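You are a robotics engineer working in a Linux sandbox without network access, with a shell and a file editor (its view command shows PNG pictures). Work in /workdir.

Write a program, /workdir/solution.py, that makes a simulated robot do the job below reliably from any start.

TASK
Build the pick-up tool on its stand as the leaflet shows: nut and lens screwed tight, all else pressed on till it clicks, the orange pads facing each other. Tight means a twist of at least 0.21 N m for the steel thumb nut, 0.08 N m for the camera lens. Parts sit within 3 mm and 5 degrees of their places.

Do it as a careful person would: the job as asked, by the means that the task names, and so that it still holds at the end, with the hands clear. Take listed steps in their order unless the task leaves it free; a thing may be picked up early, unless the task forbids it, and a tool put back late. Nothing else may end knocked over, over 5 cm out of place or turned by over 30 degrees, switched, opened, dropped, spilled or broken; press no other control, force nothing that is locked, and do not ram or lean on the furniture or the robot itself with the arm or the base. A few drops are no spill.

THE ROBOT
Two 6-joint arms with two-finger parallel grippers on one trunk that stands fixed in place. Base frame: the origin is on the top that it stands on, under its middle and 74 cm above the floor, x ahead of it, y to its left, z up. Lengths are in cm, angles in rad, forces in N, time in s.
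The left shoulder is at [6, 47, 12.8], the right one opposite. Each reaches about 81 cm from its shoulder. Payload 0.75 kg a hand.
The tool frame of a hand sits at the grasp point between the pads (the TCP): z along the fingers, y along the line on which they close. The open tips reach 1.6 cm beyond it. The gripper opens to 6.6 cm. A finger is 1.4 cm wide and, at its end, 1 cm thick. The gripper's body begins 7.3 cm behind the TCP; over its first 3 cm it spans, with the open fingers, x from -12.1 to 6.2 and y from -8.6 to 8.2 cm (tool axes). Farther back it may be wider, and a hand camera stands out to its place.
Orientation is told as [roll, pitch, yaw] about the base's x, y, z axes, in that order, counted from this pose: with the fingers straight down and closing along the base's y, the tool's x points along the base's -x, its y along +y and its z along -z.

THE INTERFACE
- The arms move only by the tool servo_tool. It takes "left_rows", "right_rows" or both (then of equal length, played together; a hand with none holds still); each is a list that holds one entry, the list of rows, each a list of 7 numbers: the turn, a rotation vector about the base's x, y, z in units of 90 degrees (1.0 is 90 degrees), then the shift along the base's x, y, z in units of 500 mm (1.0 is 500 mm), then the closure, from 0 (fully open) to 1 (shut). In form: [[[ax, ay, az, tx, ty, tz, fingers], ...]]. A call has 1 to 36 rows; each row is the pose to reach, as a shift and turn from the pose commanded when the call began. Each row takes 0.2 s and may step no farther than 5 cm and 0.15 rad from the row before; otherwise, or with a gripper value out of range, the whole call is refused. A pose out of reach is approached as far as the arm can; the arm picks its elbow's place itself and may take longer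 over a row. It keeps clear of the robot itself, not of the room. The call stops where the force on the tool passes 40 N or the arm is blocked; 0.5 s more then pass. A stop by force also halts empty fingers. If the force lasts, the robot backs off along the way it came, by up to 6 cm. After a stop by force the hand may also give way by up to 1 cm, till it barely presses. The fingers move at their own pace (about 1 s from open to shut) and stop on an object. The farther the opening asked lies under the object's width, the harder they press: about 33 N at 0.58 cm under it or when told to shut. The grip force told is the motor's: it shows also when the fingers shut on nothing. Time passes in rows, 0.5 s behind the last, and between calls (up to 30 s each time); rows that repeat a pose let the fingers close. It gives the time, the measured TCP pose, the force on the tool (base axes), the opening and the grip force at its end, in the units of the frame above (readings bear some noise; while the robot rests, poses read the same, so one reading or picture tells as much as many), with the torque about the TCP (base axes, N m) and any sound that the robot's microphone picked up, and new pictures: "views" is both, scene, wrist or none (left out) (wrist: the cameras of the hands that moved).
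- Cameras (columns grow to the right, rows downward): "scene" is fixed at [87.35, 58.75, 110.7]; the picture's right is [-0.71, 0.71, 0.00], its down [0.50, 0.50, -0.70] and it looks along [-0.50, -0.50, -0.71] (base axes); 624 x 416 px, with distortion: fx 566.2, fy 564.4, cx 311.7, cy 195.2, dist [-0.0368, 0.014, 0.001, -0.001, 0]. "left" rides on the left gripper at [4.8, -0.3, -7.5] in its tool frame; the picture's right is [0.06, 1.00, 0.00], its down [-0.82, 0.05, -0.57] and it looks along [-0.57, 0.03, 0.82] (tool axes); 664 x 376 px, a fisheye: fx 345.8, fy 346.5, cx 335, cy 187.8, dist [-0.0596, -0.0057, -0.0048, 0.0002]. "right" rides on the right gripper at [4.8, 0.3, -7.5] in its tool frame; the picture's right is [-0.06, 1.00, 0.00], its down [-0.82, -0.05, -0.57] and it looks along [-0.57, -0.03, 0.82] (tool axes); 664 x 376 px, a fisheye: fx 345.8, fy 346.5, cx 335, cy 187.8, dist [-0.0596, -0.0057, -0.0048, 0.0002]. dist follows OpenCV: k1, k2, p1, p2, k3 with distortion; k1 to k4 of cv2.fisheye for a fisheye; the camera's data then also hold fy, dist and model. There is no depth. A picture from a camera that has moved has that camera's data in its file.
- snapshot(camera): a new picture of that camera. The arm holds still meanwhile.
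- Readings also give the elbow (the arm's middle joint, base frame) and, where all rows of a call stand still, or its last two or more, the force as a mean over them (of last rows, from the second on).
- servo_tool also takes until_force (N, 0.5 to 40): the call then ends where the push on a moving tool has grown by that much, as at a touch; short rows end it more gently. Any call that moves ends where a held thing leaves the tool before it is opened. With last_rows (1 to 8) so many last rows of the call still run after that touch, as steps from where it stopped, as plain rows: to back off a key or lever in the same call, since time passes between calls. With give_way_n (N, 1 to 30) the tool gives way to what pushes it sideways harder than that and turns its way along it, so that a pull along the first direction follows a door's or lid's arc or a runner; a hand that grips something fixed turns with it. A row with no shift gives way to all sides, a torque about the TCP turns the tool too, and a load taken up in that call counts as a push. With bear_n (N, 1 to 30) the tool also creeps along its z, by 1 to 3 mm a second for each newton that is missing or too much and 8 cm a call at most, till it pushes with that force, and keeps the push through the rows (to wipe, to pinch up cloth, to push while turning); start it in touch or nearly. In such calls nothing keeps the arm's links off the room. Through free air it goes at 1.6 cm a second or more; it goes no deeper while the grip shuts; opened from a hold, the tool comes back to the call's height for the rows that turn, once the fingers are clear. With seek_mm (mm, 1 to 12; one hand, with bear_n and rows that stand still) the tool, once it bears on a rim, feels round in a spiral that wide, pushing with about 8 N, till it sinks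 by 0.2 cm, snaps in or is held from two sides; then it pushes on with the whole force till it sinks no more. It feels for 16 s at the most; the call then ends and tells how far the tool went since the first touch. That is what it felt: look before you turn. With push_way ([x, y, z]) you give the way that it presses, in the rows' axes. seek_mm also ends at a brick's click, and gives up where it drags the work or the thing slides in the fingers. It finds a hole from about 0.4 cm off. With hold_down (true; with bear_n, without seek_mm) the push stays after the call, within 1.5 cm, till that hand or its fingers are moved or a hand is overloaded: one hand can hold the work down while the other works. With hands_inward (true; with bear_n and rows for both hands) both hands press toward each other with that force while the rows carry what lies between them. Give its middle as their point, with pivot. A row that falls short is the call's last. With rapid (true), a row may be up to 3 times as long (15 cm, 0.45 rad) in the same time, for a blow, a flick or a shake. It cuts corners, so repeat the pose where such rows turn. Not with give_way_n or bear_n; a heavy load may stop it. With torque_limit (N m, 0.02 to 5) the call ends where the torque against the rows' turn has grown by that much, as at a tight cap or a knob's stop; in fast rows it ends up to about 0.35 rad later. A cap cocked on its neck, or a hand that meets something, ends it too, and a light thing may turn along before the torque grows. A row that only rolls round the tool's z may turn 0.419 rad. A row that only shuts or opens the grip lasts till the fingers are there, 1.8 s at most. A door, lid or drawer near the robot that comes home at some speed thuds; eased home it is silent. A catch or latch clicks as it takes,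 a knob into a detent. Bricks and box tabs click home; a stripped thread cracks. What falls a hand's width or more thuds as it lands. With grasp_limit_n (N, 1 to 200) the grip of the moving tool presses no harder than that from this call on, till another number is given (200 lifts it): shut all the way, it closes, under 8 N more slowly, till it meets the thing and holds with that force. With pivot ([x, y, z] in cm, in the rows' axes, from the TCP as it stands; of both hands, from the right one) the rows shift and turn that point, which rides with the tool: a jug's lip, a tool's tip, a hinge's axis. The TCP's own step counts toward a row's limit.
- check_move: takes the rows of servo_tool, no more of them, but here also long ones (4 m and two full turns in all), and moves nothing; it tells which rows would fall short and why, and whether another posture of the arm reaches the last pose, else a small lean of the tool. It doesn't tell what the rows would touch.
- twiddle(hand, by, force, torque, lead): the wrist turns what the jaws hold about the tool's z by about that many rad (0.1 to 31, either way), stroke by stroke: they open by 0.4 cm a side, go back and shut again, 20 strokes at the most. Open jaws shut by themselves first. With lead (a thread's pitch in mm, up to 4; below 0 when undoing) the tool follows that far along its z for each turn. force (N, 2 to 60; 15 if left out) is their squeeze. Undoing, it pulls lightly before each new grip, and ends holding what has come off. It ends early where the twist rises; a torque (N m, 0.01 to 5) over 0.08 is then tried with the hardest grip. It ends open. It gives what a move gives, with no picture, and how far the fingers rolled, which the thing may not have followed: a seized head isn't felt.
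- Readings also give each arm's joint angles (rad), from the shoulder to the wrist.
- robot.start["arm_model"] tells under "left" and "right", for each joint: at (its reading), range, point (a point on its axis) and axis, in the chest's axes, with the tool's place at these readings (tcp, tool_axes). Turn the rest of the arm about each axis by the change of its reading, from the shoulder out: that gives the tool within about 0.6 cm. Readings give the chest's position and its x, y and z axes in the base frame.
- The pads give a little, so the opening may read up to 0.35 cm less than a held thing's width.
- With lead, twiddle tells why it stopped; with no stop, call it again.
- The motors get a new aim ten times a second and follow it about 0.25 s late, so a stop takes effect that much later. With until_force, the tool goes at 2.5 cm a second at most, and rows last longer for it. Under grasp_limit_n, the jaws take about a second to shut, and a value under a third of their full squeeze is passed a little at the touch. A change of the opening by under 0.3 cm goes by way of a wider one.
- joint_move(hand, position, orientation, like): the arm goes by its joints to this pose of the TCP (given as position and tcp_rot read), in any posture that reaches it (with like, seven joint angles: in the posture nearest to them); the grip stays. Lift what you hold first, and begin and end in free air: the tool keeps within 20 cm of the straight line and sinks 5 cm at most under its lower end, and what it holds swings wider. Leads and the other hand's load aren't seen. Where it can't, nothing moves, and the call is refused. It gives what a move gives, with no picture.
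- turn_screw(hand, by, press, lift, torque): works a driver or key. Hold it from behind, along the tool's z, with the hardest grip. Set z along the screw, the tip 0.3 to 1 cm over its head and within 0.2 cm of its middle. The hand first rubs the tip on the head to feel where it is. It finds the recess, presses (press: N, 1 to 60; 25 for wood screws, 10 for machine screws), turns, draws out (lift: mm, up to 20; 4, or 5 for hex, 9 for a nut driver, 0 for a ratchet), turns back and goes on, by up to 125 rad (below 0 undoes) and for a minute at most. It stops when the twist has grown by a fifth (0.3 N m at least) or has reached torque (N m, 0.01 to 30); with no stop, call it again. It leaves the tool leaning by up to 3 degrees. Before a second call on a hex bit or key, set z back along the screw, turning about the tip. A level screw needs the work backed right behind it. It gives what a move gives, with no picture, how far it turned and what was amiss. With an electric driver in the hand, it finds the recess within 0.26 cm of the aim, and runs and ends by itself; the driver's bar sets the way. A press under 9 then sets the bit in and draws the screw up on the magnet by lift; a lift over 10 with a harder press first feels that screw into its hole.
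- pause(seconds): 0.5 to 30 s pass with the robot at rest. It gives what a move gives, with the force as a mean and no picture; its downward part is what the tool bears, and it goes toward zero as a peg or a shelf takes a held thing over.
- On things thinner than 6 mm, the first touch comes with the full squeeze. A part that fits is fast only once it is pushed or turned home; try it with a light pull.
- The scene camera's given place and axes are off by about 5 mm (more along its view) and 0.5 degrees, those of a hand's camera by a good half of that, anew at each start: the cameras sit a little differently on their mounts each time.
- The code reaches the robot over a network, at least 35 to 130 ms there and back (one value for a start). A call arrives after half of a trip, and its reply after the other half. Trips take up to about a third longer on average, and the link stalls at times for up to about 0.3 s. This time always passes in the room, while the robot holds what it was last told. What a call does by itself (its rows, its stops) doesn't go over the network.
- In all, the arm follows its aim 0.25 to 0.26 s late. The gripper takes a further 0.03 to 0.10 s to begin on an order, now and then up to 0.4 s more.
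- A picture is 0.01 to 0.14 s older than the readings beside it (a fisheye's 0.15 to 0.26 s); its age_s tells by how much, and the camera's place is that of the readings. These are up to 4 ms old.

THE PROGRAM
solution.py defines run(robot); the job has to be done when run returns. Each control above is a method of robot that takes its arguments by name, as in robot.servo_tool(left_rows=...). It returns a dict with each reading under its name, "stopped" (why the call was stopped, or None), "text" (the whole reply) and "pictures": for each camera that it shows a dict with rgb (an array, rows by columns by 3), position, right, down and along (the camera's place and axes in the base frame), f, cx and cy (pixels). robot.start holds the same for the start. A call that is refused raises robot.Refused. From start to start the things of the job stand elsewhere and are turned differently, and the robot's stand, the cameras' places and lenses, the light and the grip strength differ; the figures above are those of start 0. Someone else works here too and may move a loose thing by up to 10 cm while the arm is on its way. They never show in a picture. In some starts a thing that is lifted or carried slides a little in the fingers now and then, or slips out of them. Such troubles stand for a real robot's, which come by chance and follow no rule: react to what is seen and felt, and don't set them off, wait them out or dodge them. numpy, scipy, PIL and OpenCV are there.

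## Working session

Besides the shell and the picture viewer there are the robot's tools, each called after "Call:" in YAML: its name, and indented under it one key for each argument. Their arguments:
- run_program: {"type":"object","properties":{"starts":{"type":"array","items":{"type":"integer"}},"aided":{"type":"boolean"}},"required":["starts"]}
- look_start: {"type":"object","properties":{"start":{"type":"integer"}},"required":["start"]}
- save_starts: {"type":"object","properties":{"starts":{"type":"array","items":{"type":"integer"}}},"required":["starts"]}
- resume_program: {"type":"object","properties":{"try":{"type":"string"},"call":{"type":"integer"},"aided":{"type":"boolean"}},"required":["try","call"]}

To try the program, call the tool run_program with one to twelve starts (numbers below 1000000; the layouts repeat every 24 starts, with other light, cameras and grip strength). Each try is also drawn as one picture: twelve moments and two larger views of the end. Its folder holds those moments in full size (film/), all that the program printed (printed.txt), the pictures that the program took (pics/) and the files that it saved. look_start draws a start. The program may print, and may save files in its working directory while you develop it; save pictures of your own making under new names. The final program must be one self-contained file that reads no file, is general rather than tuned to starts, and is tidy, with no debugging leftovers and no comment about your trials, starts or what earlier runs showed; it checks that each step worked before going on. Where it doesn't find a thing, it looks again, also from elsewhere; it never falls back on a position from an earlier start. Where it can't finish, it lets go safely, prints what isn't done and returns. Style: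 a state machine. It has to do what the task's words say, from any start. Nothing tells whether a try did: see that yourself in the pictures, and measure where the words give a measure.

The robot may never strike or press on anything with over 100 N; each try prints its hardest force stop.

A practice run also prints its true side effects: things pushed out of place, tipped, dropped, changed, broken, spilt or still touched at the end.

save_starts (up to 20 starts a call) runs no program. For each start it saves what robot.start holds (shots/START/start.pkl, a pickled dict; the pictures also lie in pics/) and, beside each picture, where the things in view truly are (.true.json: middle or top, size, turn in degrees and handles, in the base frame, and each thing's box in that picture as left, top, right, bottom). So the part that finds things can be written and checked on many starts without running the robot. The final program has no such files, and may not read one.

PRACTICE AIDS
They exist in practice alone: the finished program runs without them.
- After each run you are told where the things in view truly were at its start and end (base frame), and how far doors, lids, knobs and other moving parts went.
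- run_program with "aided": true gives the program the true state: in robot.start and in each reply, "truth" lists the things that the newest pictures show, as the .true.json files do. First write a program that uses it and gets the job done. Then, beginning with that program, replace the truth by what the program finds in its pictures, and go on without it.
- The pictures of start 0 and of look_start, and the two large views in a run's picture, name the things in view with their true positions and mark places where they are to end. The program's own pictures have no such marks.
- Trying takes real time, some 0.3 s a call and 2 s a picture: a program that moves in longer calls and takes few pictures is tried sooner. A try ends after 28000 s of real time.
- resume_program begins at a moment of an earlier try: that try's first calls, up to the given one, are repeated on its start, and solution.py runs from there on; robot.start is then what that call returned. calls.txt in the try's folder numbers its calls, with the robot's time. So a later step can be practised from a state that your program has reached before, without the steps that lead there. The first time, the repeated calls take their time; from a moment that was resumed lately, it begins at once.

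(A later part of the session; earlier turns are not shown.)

```bash
cd /workdir && wc -l src/* && ls runs | tail -20
```

```text
    14 src/ORDER
    86 src/a_base.py
    69 src/b_models.py
   113 src/b_shape.py
   188 src/c_view.py
    33 src/d_kin.py
    78 src/e_belief.py
   255 src/f_arm.py
   240 src/g_find.py
   104 src/g_measure.py
   191 src/h_plan.py
   361 src/i_cell.py
   175 src/i_plan.py
   140 src/i_world.py
   224 src/j_job.py
  2271 total
045_start73
045_start74
045_start75
045_start76
045_start77
045_start78
045_start79
045_start80
045_start81
045_start82
045_start83
046_start100
046_start102
046_start103
046_start104
046_start105
046_start96
046_start97
046_start99
x044_57
```

```bash
cd /workdir && cat src/j_job.py
```

```text
# ----------------------------------------------------------------------------------------
# The job, as a state machine
# ----------------------------------------------------------------------------------------

Step = namedtuple("Step", "kind base place")
STEPS = [
    Step("plate", "stand", flat(0, 0, STAND_TOP)),
    Step("nut", "stand", flat(0, 0, STAND_TOP + 2.4)),
    Step("blue coupling", "plate", flat(0.8, -3.8, 0.8)),
    Step("red coupling", "plate", flat(-2.6, -3.8, 0.8)),
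    Step("vacuum block", "plate", flat(6.2, 3.3, 0.8)),
    Step("gripper body", "plate", flat(6.2, -1.8, 0.8)),
    Step("camera", "plate", flat(-6.6, 0, 0.8)),
    Step("lens", "camera", flat(0, 0, 4.45)),
    Step("cup", "vacuum block", flat(-1.6, 0, 5.45)),
    Step("cup", "vacuum block", flat(1.6, 0, 5.45)),
    Step("finger", "gripper body", flat(-1.6, 0, 4.05)),
    Step("finger", "gripper body", flat(1.6, 0, 4.05, np.pi)),
    Step("ring light", "lens", flat(0, 0, 2.05)),
    Step("diffuser", "ring light", flat(0, 0, 0.9)),
]

State = Enum("State", "SURVEY SEARCH CHOOSE PICK SET_DOWN INSERT CHECK PRESS TIGHTEN RESEAT RECOVER PARK END")


class Job:
    """Each state is a method that does its work and gives the next state; any trouble leads to RECOVER."""

    MOST_TROUBLES = 12

    def __init__(self, robot):
        self.cell = Cell(robot)
        self.mounted, self.spots, self.reseated = [], [], []
        self.plan = self.home = self.handled = None
        self.troubles, self.moves, self.pushes, self.surveyed, self.fast = 0, 0, 0, False, False

    def run(self, state=State.SURVEY):
        while state is not State.END:
            try:
                state = getattr(self, state.name.lower())()
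            except (Trouble, self.cell.robot.Refused) as trouble:
                print(f"Trouble: {trouble}.")
                self.troubles += 1
                state = State.RECOVER if self.troubles < self.MOST_TROUBLES + 4 else State.END
        left = [step.kind for step in STEPS[len(self.mounted):]]
        if left:
            print("Not mounted:", ", ".join(left))
        if self.unclipped() > 0:
            print("Not all the mounted parts are clicked in.")
        elif not left:
            print("The tool is built.")

    def unclipped(self):
        """How many of the mounted parts have come unclipped, by the sounds that were heard."""
        return sum(clicks(part.kind) for part in self.mounted) - sum(arm.snaps - arm.pops for arm in self.cell.arms)

    def lose(self, part):
        """Gives up the belief on where a part is, so that it will be searched for."""
        if part in self.cell.things:
            self.cell.drop(part)
            self.spots.append(part.at[:3, 3] * (1, 1, 0))

    def survey(self):
        self.cell.survey()
        self.surveyed = True
        return State.SEARCH

    def search(self):
        self.plan, spots, self.spots = None, self.spots, []
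        needed = [kind for step in STEPS[len(self.mounted):][:1] for kind in (step.kind, step.base)]
        self.cell.search(needed, spots)
        if needed and not (self.loose_parts() and self.cell.all_of(needed[1])):
            print("Not found:", ", ".join(self.cell.missing()))
            return State.PARK
        return State.CHOOSE

    def loose_parts(self):
        """The parts at hand for the next step."""
        return [part for part in self.cell.all_of(STEPS[len(self.mounted)].kind) if part not in self.mounted]

    def seat(self, ahead=0):
        step = STEPS[len(self.mounted) + ahead]
        return Seat(self.cell.all_of(step.base)[0], step.place)

    def plan_for(self, part, ahead=0):
        return Planner(self.cell, part).mounting(self.seat(ahead), 5 + 8 * self.moves)

    def sequel_cost(self, plan):
        """The cost of mounting the other part of a pair after the one of this plan."""
        part = plan.part
        at, part.at = part.at, self.seat().at()
        sequel = self.plan_for(next(other for other in self.loose_parts() if other is not part), 1)
        part.at = at
        return sequel.cost if sequel else 99

    def as_built(self, count):
        """Stand-ins for the parts of the first steps, in the places that they are to have."""
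        things = self.cell.all_of("stand")
        for step in STEPS[:count]:
            base = next(thing for thing in things if thing.kind == step.base)
            things.append(Thing(step.kind, base.at @ step.place, base))
        return things[1:]

    def rescue(self):
        """A plan to move a part from where the tool, as it grows, would keep the hands off it; if there is one."""
        cell = self.cell
        for kind, count in {step.kind: count for count, step in enumerate(STEPS) if count}.items():
            for part in (part for part in cell.all_of(kind) if gap(part, cell.all_of("stand")[0]) < 6):
                later, planner = Planner(cell, part, self.as_built(count)).gripping(), Planner(cell, part)
                cost = later.cost if later else np.inf
                now = planner.gripping() if cost > 11 else None
                if now and now.cost < cost - 4 and (plan := planner.best_allowed(planner.movings([]))):
                    return plan
        return None

    def choose(self):
        self.plan = None
        if self.unclipped() <= 0:
            self.reseated = []
        elif len(self.reseated) < 16:
            return State.RESEAT
        if len(self.mounted) == len(STEPS) or self.troubles >= self.MOST_TROUBLES:
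            return State.PARK
        self.plan = self.rescue() if not self.mounted and self.moves < 4 else None
        if self.plan:
            return State.PICK
        parts = self.loose_parts()
        plans = list(filter(None, map(self.plan_for, parts)))
        if not plans:
            self.troubles += 3
            for part in parts:
                self.lose(part)
            raise Trouble(f"no hand can get at the {parts[0].kind}")
        self.plan = priced(plans, self.sequel_cost)[0] if len(plans) > 1 else plans[0]
        return State.PICK

    def pick(self):
        self.handled = self.plan.part
        self.handled.base = None
        if self.handled.kind == "plate" and self.plan.seat.base:
            self.cell.preview(self.plan)
        self.cell.approach(self.plan, self.handled.merit - 0.07 - 0.04 * min(self.troubles, 4))
        self.home = Seat(None, self.handled.at)
        self.cell.lift(self.plan)
        return State.INSERT if self.plan.seat.base else State.SET_DOWN

    def set_down(self):
        self.cell.set_down(self.plan.arm, self.plan.seat)
        self.lose(self.plan.part)
        self.troubles, self.moves = self.troubles + 1, self.moves + 1
        return State.SEARCH

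    def insert(self):
        cell, arm, part, seat = self.cell, self.plan.arm, self.plan.part, self.plan.seat
        self.pushes, snaps = 0, arm.snaps
        cell.insert(arm, seat)
        cell.withdraw(arm, cell.let_go(arm, seat, resting_height(part.kind)))
        self.fast = part.kind == "plate" or clicks(part.kind) and arm.snaps > snaps
        return State.CHECK

    def check(self):
        """A part that sits in its place is made fast if it is not yet; any other is taken up anew."""
        part = self.plan.part
        height = 0.3 if self.fast else HANDLING[part.kind].inside + 0.1
        if not self.cell.sits(self.plan.arm, part, self.plan.seat, height) or not self.fast and self.pushes == 2:
            print(f"Trouble: the {part.kind} does not sit in its place.")
            self.troubles, part.base = self.troubles + 2, None
            if part.support < GOOD_FIT:
                self.lose(part)
            return State.SEARCH
        if not self.fast:
            return State.TIGHTEN if part.kind in THREADS else State.PRESS
        self.mounted.append(part)
        self.troubles, self.moves, self.cell.failed = 0, 0, []
        return State.SEARCH

    def press(self):
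        self.pushes += 1
        self.fast = self.cell.push_home(self.plan.arm, self.plan.part)
        if self.fast:
            self.cell.rest_on(self.plan.part, self.plan.seat)
        return State.CHECK

    def tighten(self):
        self.cell.screw(self.plan.arm, self.plan.part, self.plan.seat)
        self.fast = True
        return State.CHECK

    def reseat(self):
        """Tries the clipped parts in turn, first those near and under the part that was handled last."""
        part = min((part for part in self.mounted if clicks(part.kind)),
                   key=lambda part: 2 * self.reseated.count(part) + 1.2 * len(part.stack()) + max(0, gap(part, self.handled) + 3))
        self.reseated.append(part)
        plan = Planner(self.cell, part).gripping()
        if not plan or self.cell.reseat(plan):
            self.reseated += [part] * 2
        return State.CHOOSE

    def recover(self):
        cell, plan = self.cell, self.plan
        for arm in cell.arms:
            cell.back_off(arm)
        if plan and plan.arm.held:
            if self.troubles % 4 == 0 or self.troubles >= self.MOST_TROUBLES or 0 < plan.part.support < HELD_FIT:
                self.plan = plan._replace(seat=self.home)
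                cell.failed.append((plan.arm, self.home.at() @ plan.grip))
            return State.INSERT if self.plan.seat.base else State.SET_DOWN
        if self.troubles >= self.MOST_TROUBLES:
            return State.PARK
        if plan and plan.part in cell.things:
            if plan.part.base:
                return State.CHECK
            cell.failed.append((plan.arm, plan.part.at @ plan.grip))
            self.lose(plan.part)
        return State.SEARCH if self.surveyed else State.SURVEY

    def park(self):
        for arm in self.cell.arms:
            self.cell.park(arm)
        return State.END


def run(robot):
    Job(robot).run()
```

```bash
cd /workdir && cat src/i_cell.py
```

```text
# ----------------------------------------------------------------------------------------
# The skills of the hands
# ----------------------------------------------------------------------------------------

TOUCH, GENTLE, HARD = 2, 3.5, 200
LOOKOUTS = [(22, 10, 40), (18, 26, 40), (22, 34, -40), (18, 18, -140)]


def resting_height(kind):
    """How far above its seat a part is let go."""
    return THREADS[kind].start if kind in THREADS else 0.0


def clicks(kind):
    return kind != "plate" and kind not in THREADS


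class Cell(World):
    def __init__(self, robot):
        super().__init__(robot)
        self.failed = []

    def travel(self, arm, goal):
        self.make_way(arm)
        self.go(arm, goal)

    def make_way(self, arm):
        for other in self.arms:
            if other is not arm:
                self.park(other)

    def park(self, arm):
        goal = downward(28, 40 * arm.sign, 22, 0)
        if np.linalg.norm((arm.tool - goal)[:3, 3]) > 3:
            self.go(arm, goal)

    def go(self, arm, goal):
        path = next(filter(arm.can_follow, routes(arm, within_reach(arm, goal), self.obstacles())), None)
        if path is None:
            raise Trouble(f"the {arm.side} hand has no way there")
        if not arm.follow(path, holds=2):
            raise Trouble(f"the {arm.side} arm stopped on its way")
        if np.abs(arm.aim - arm.q).max() > 0.06:
            arm.sag = np.clip(arm.sag, -0.02, 0.02)
            arm.reset_aim()
            arm.glide(within_reach(arm, goal), 0.5, holds=2)

    def allowed(self, arm, tool, slack=0.0):
        """Whether the robot's guard against meeting itself lets the arm come down to a pose, and so far round it."""
        self.make_way(arm)
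        around = [arm.joints(flat(*(slack * turn(Z * angle) @ (1, 0, -0.7))) @ tool) for angle in QUARTERS if slack]
        for via in ([], [downward(26, 20 * arm.sign, 22, 0)]):
            stops = [within_reach(arm, raised(end, max(0, 20 - end[2, 3]))) for end in (arm.tool, *via, tool)]
            path = arm.paced(arm.q, [arm.joints(stop) for stop in stops], 2) + arm.line(tool, 2, stops[-1])
            if arm.can_follow(path, around):
                return True
        return False

    # Looking

    def lookouts(self, sweep):
        """Poses from which the hands' cameras see the whole bench; each sweep looks from elsewhere."""
        for arm in self.arms:
            for x, y, yaw in LOOKOUTS[::arm.sign]:
                yield arm, downward(x + 2 * sweep, (y - 4 * sweep) * arm.sign, 26 - 2 * sweep,
                                    (yaw + (0, -35, 25)[sweep]) * arm.sign * DEG, 22 * DEG)

    def survey(self):
        shots, sighted = [], set()
        for arm, goal in self.lookouts(0):
            self.travel(arm, goal)
            view = arm.look()
            if arm not in sighted and sight_fingers(arm, view):
                sighted.add(arm)
            self.discover(arm, view)
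            shots.append(Shot(arm, arm.q, view))
        self.prune()
        self.surroundings = Surroundings(shots, self.things + self.fixtures[:1])
        self.follow_up(shots)
        self.surroundings = Surroundings(shots, self.things + self.fixtures[:1])

    def look_at(self, spot, distance, leans=(20, 8, -6), unlike=None):
        """Takes a picture of a spot with the hand that gets there most easily, from elsewhere than another shot."""
        obstacles, choices = self.obstacles(), []
        for arm, yaw, lean, back in product(self.arms, ROUND[::2], leans, (0, 7)):
            tool = downward(0, 0, 0, yaw, lean * DEG)
            tool[:3, 3] = spot - apply(tool, arm.mount[:3, 3] + (distance + back) * np.array([-0.34, 0, 0.94]))
            cost, eye = hand_cost(arm, tool, FULL_OPENING, obstacles), apply(tool, arm.mount[:3, 3])
            jaws = apply(tool, jaw_points(FULL_OPENING))
            if cost < 12 and min(self.surroundings.room(jaws), obstacles.room(jaws) - 1) > 1:
                cost += back / 2 + (leans[0] - lean) / 15 + np.abs(arm.joints(tool) - arm.q).max() / 2
                cost += 6 * (obstacles.room(np.linspace(spot, eye, 16)[2:]) < 0.5)
                cost += max(0, 12 - np.linalg.norm(eye - unlike.camera()[:3, 3])) / 3 if unlike else 0
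                choices.append((cost, arm, tool))
        for _, arm, tool in sorted(choices, key=lambda choice: choice[0])[:16]:
            if self.allowed(arm, tool):
                arm.set_jaws(FULL_OPENING)
                self.travel(arm, tool)
                return [self.observe(arm)]
        return []

    def inspect(self, spot, distance, hints, least):
        """Looks at a spot from above and aslant, and notes the missing things that both pictures bear out."""
        for shot in self.look_at(spot, distance):
            scan = self.scan(shot)
            guesses = scan.reweigh(hints, 8, 0.5) + scan.guesses(self.missing(), least - 0.15)
            guesses = [guess for guess in guesses if guess[0] > least - 0.07 and near(guess, spot) and self.vacant(*guess[1:])]
            for other in self.look_at(spot, distance, (-14, -2, 10), shot) if guesses else ():
                guesses = [((first[0] + second[0]) / 2, *first[1:]) for first, second in zip(guesses, self.scan(other).reweigh(guesses, 3, 0.2))]
            for merit, kind, at in distinct(guesses, least):
                if self.vacant(kind, at):
                    self.add(kind, at, resting_doubt(at, 2, 4, 0.25, 0.15)).merit = min(merit, SURE)

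    def follow_up(self, shots, least=SURE - 0.03):
        """Takes a close look at whatever the pictures hint at of the missing things, however they lie."""
        hints, tried = [hint for shot in shots for hint in self.scan(shot).guesses(self.missing(), least - 0.15)], []
        for hint in distinct(hints, 0):
            _, kind, at = hint
            if len(tried) < 2 + len(shots) // 2 and self.vacant(kind, at) and not any(near(hint, spot) for spot in tried):
                tried.append(apply(at, SHAPES[kind].middle))
                close = sorted((hint for hint in hints if near(hint, tried[-1])), key=lambda hint: -hint[0])
                self.inspect(tried[-1], 19 + SHAPES[kind].radius, close[:4], least)

    def search(self, kinds, spots):
        """Looks about the spots for whatever is missing, then all over the bench while one of these kinds is.

        Each sweep is content with a fainter likeness.
        """
        for spot in spots:
            if self.missing():
                self.follow_up(self.look_at(spot, 30))
        for sweep in range(3):
            shots = []
            for arm, goal in self.lookouts(sweep):
                if set(kinds) & set(self.missing()) and self.allowed(arm, goal):
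                    self.travel(arm, goal)
                    shots.append(self.observe(arm))
                    self.follow_up(shots[-1:], SURE + 0.05)
            if set(kinds) & set(self.missing()):
                self.follow_up(shots, SURE - 0.07 * (sweep + 1))

    # Picking and putting

    def clearance(self, part, tool):
        """How far the jaws must rise from a pose to be clear of a part."""
        return top_of(part.shape, part.at) - apply(tool, jaw_points(2))[:, 2].min()

    def overhead(self, tool, least, room=1.5):
        """The hand lifted from a pose by at least so much, and till it has this room to open wide among the things."""
        obstacles = self.obstacles()
        poses = [above(tool, least + more) for more in range(12)]
        return next((at for at in poses if obstacles.room(apply(at, jaw_points(FULL_OPENING))) > room), poses[-1])

    def preview(self, plan):
        """Sights a seat with the empty hand, from where it will later hold a part that hides the seat."""
        plan.arm.set_jaws(FULL_OPENING)
        for height in (6, 2):
            self.travel(plan.arm, plan.seat.at(HANDLING[plan.part.kind].entry + height) @ plan.grip)
            self.observe(plan.arm)

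    def approach(self, plan, least):
        """Brings the open jaws round a part, making sure on the way that it is still there."""
        arm, part = plan.arm, plan.part
        clear = self.clearance(part, part.at @ plan.grip)
        arm.set_jaws(FULL_OPENING)
        self.travel(arm, self.overhead(part.at @ plan.grip, clear + 4, 2.7))
        if self.merit(self.observe(arm, [part]), part) < least:
            raise Trouble(f"the {part.kind} is not where it was")
        arm.grip(plan.width + 1.2)
        arm.glide(above(part.at @ plan.grip, clear + 0.7), 0.8, holds=2)
        if self.merit(self.observe(arm), part) < least - 0.3:
            raise Trouble(f"the {part.kind} is not where it was")
        arm.glide(part.at @ plan.grip, 0.25)
        if arm.reply["stopped"] or np.linalg.norm(arm.miss(part.at @ plan.grip)) > 0.55:
            raise Trouble(f"the hand did not get down to the {part.kind}")
        arm.grip(0, grasp_limit_n=HARD)
        if abs(arm.opening - plan.width + 0.1) > 0.45:
            raise Trouble(f"the grip on the {part.kind} failed")

    def lift(self, plan):
        arm, part = plan.arm, plan.part
        part.at = inverse(arm.tool) @ part.at
        part.at[1, 3] -= (part.at @ plan.grip)[1, 3]
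        part.holder, part.base, arm.held, arm.width = arm, None, part, arm.opening
        carry = adjoint(inverse(part.at))
        self.belief.reset(part, carry @ spread([0.7, 1.5, 1], [0.12, 0.05, 0.12]) @ carry.T)
        arm.glide(raised(arm.tool, 3), 0.8)

    def holding(self, arm, seat, height=0.0):
        """The hand's pose that has the held part at a height above its seat."""
        return seat.at(height) @ inverse(arm.held.at)

    def height(self, arm, seat):
        return -arm.miss(self.holding(arm, seat))[2]

    def set_down(self, arm, seat):
        """Puts the held part on the bench."""
        self.travel(arm, self.holding(arm, seat, 3))
        self.observe(arm)
        arm.hover(self.holding(arm, seat), 0.8)
        arm.sink(self.holding(arm, seat, -0.3), 0.6)
        self.withdraw(arm, self.let_go(arm, seat))

    def insert(self, arm, seat):
        """Puts the held part on its counterpart and presses it as far as the grip allows.

        A part that goes on another that is only clipped in is held gently: when it snaps home out of a
        hard grip, it jerks the other loose.
        """
        part, snaps = arm.held, arm.snaps
        how, delicate = HANDLING[part.kind], seat.base.kind not in ("stand", "plate")
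        level = how.entry - 0.7 if part.kind == "plate" else resting_height(part.kind) - 0.15
        self.travel(arm, self.holding(arm, seat, how.entry + 3))
        if delicate:
            arm.grip(0, grasp_limit_n=GENTLE)
        self.observe(arm)
        arm.hover(self.holding(arm, seat, level), how.entry - level + 1.1)
        self.observe(arm)
        arm.sink(self.holding(arm, seat, level), how.entry - level - 0.15)
        if part.kind == "plate" and self.height(arm, seat) < how.entry - 0.3:
            arm.glide(self.holding(arm, seat), 0.12)
            arm.sink(self.holding(arm, seat, 0.1), how.entry)
        elif clicks(part.kind) and not delicate and arm.snaps == snaps and self.height(arm, seat) < how.entry + 0.2:
            arm.press(self.holding(arm, seat, -0.3), 18)
        if arm.snaps == snaps:
            self.observe(arm)
            miss = arm.miss(self.holding(arm, seat))
            if -miss[2] > how.inside or np.hypot(*miss[:2]) > 0.25 or clicks(part.kind) and not how.pressing:
                raise Trouble(f"the {part.kind} does not go in")

    def let_go(self, arm, seat, height=0.0):
        """Opens the jaws a little, leaving the held part at a height above its seat; gives the part."""
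        part = arm.part_with()
        self.rest_on(part, seat, height)
        arm.grip(arm.opening + 1.1)
        return part

    def rest_on(self, part, seat, height=0.0):
        if seat.base:
            part.at = seat.at(height) @ flat(0, 0, 0, yaw_of(inverse(seat.at()) @ part.at) * (symmetry(part.kind) > 4))
        part.base = seat.base
        self.belief.reset(part, spread(1, 0.1))

    def withdraw(self, arm, part):
        arm.glide(self.overhead(arm.tool, self.clearance(part, arm.tool) + 1.5), 0.7, holds=2)

    def push_home(self, arm, part):
        """Presses with the fingertips on top of a part that is below them; true if it clicked."""
        snaps = arm.snaps
        arm.grip(HANDLING[part.kind].pressing)
        lowest_edge = (0.25 + np.clip(-4 * arm.tool[2, 0], -0.6, 0.6), 0, TIP)
        goal = arm.reaching(apply(part.at, Z * part.shape.high[2]), lowest_edge)
        arm.hover(goal, 1.0)
        arm.sink(raised(goal, -0.5), 0.5)
        if arm.snaps == snaps:
            arm.press(raised(goal, -0.9), 21)
        arm.glide(self.overhead(goal, 2), 0.7)
        arm.grip(FULL_OPENING)
        return arm.snaps > snaps

    def sits(self, arm, part, seat, height):
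        """Whether the hand's camera shows a part upright on its seat, or no more than a height above it."""
        tall = part.shape.high[2]
        for rise in (0, 4):
            if rise:
                arm.glide(within_reach(arm, above(arm.tool, rise)), holds=2)
            shot = self.observe(arm, [part])
            off = inverse(seat.at()) @ part.at
            top = apply(off, Z * tall) - Z * tall
            if (np.hypot(*top[:2]) < 0.22 + 0.04 * tall and top[2] < height and tilt_of(off) < (5 + 4 / part.shape.radius) * DEG
                    and (part.support > GOOD_FIT or self.merit(shot, part) > 0.7)):
                return True
        return False

    def back_off(self, arm):
        """Frees a hand from whatever it has met; a part that it carries stays in it."""
        if arm.closure > 0.95:
            arm.grip(0 if arm.held else arm.opening + 1.1, grasp_limit_n=HARD)
        if arm.tool[2, 3] < 18:
            arm.glide(within_reach(arm, raised(arm.tool, 4)), 0.5, holds=2)

    def reseat(self, plan):
        """Grips a mounted part and, unless that alone makes it click, lifts it a little and presses it home anew."""
        arm, before = plan.arm, plan.arm.snaps - plan.arm.pops
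        self.approach(plan, 0)
        rest, home, snaps = arm.aim, arm.tool, arm.snaps
        for _ in range(3):
            if arm.snaps - arm.pops > before or arm.snaps > snaps:
                break
            for step in range(1, 20):
                if arm.miss(home)[2] > -0.18:
                    arm.ramp(rest + arm.nudge(Z * 0.2 * step), 2, 0)
            arm.ramp(rest, 4)
            if arm.snaps == snaps:
                arm.press(raised(home, -0.4), 21)
        arm.grip(plan.width + 1.1)
        self.withdraw(arm, plan.part)
        return arm.snaps - arm.pops > before or arm.snaps > snaps

    # Screwing

    def stroke_range(self, arm, part):
        """Between which angles the wrist can roll round a part that stands between the open jaws."""
        obstacles = self.obstacles(part)

        def crowding(q):
            tool = arm.tool_at(q)
            return hand_cost(arm, tool, arm.opening, obstacles) - min(strain(arm, tool), 99)

        for most in (3, 1, 0.3, np.inf):
            ends = []
            for step in np.outer((-0.1, 0.1), np.eye(6)[5]):
                q = arm.q
                while crowding(q + step) < most:
                    q = q + step
                ends.append(q)
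            if ends[1][5] - ends[0][5] > 1.2 and arm.can_follow(arm.paced(arm.q, ends)):
                return max(ends[0][5], -2.8), min(ends[1][5], 2.8)
        raise Trouble(f"the hand has no room to turn the {part.kind}")

    def wind_back(self, arm, part, angle):
        """Rolls the open jaws to an angle and lets them down round a part, so that the arm will follow its thread."""
        lifted = arm.aim + arm.nudge(Z * 1.5)
        roll = np.eye(6)[5] * (angle - arm.aim[5])
        arm.play([lifted, lifted + roll, arm.aim + arm.nudge(Z * 0.4) + roll])
        if not arm.sink(arm.reaching(apply(part.at, Z * HANDLING[part.kind].tips))):
            raise Trouble(f"the hand did not get down to the {part.kind}")

    def stroke(self, arm, angle, rows, squeeze, twist):
        """Grips a part, turns it clockwise under a light push and eases off; gives the angle and whether it resisted."""
        rest, start = arm.aim, arm.q[5]
        arm.grip(0, grasp_limit_n=TOUCH)
        arm.ramp(rest + arm.load(-Z * 7), 2, 0, grasp_limit_n=squeeze)
        arm.roll(angle, rows, torque_limit=twist)
        resisted, angle = "torque" in (arm.reply["stopped"] or ""), arm.q[5] - start
        arm.ramp(np.r_[rest[:5], arm.q[5]], 1, 0)
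        return angle, resisted

    def screw(self, arm, part, seat):
        """Turns a part that stands below the open jaws till it resists the full twist twice running."""
        thread, opening = THREADS[part.kind], arm.opening
        length, twists = 2 * np.pi * thread.start / thread.pitch, thread.tight
        upright = downward(*apply(part.at, Z * (HANDLING[part.kind].tips + TIP)), yaw_of(arm.tool @ pose(rotation=DOWN)))
        arm.hover(upright, 0.4)
        low, high = self.stroke_range(arm, part)
        turned, resistances = 0.0, 0
        while turned < length + 20:
            part.at = seat.at(max(0, thread.start * (1 - turned / length)))
            self.wind_back(arm, part, low)
            if resistances or turned > length + 5:
                angle, resisted = self.stroke(arm, 1.0, 25, thread.hard, twists[0])
                if not resisted and turned > length:
                    twists = twists[1:] or twists
            else:
                angle, resisted = self.stroke(arm, high - low, 1, thread.squeeze, thread.snug)
            arm.grip(opening)
            turned, resistances = turned + max(angle, 0.5), (resistances + 1) * resisted
            if resistances == 3:
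                part.at = seat.at()
                return self.withdraw(arm, part)
        raise Trouble(f"the {part.kind} does not get tight")
```

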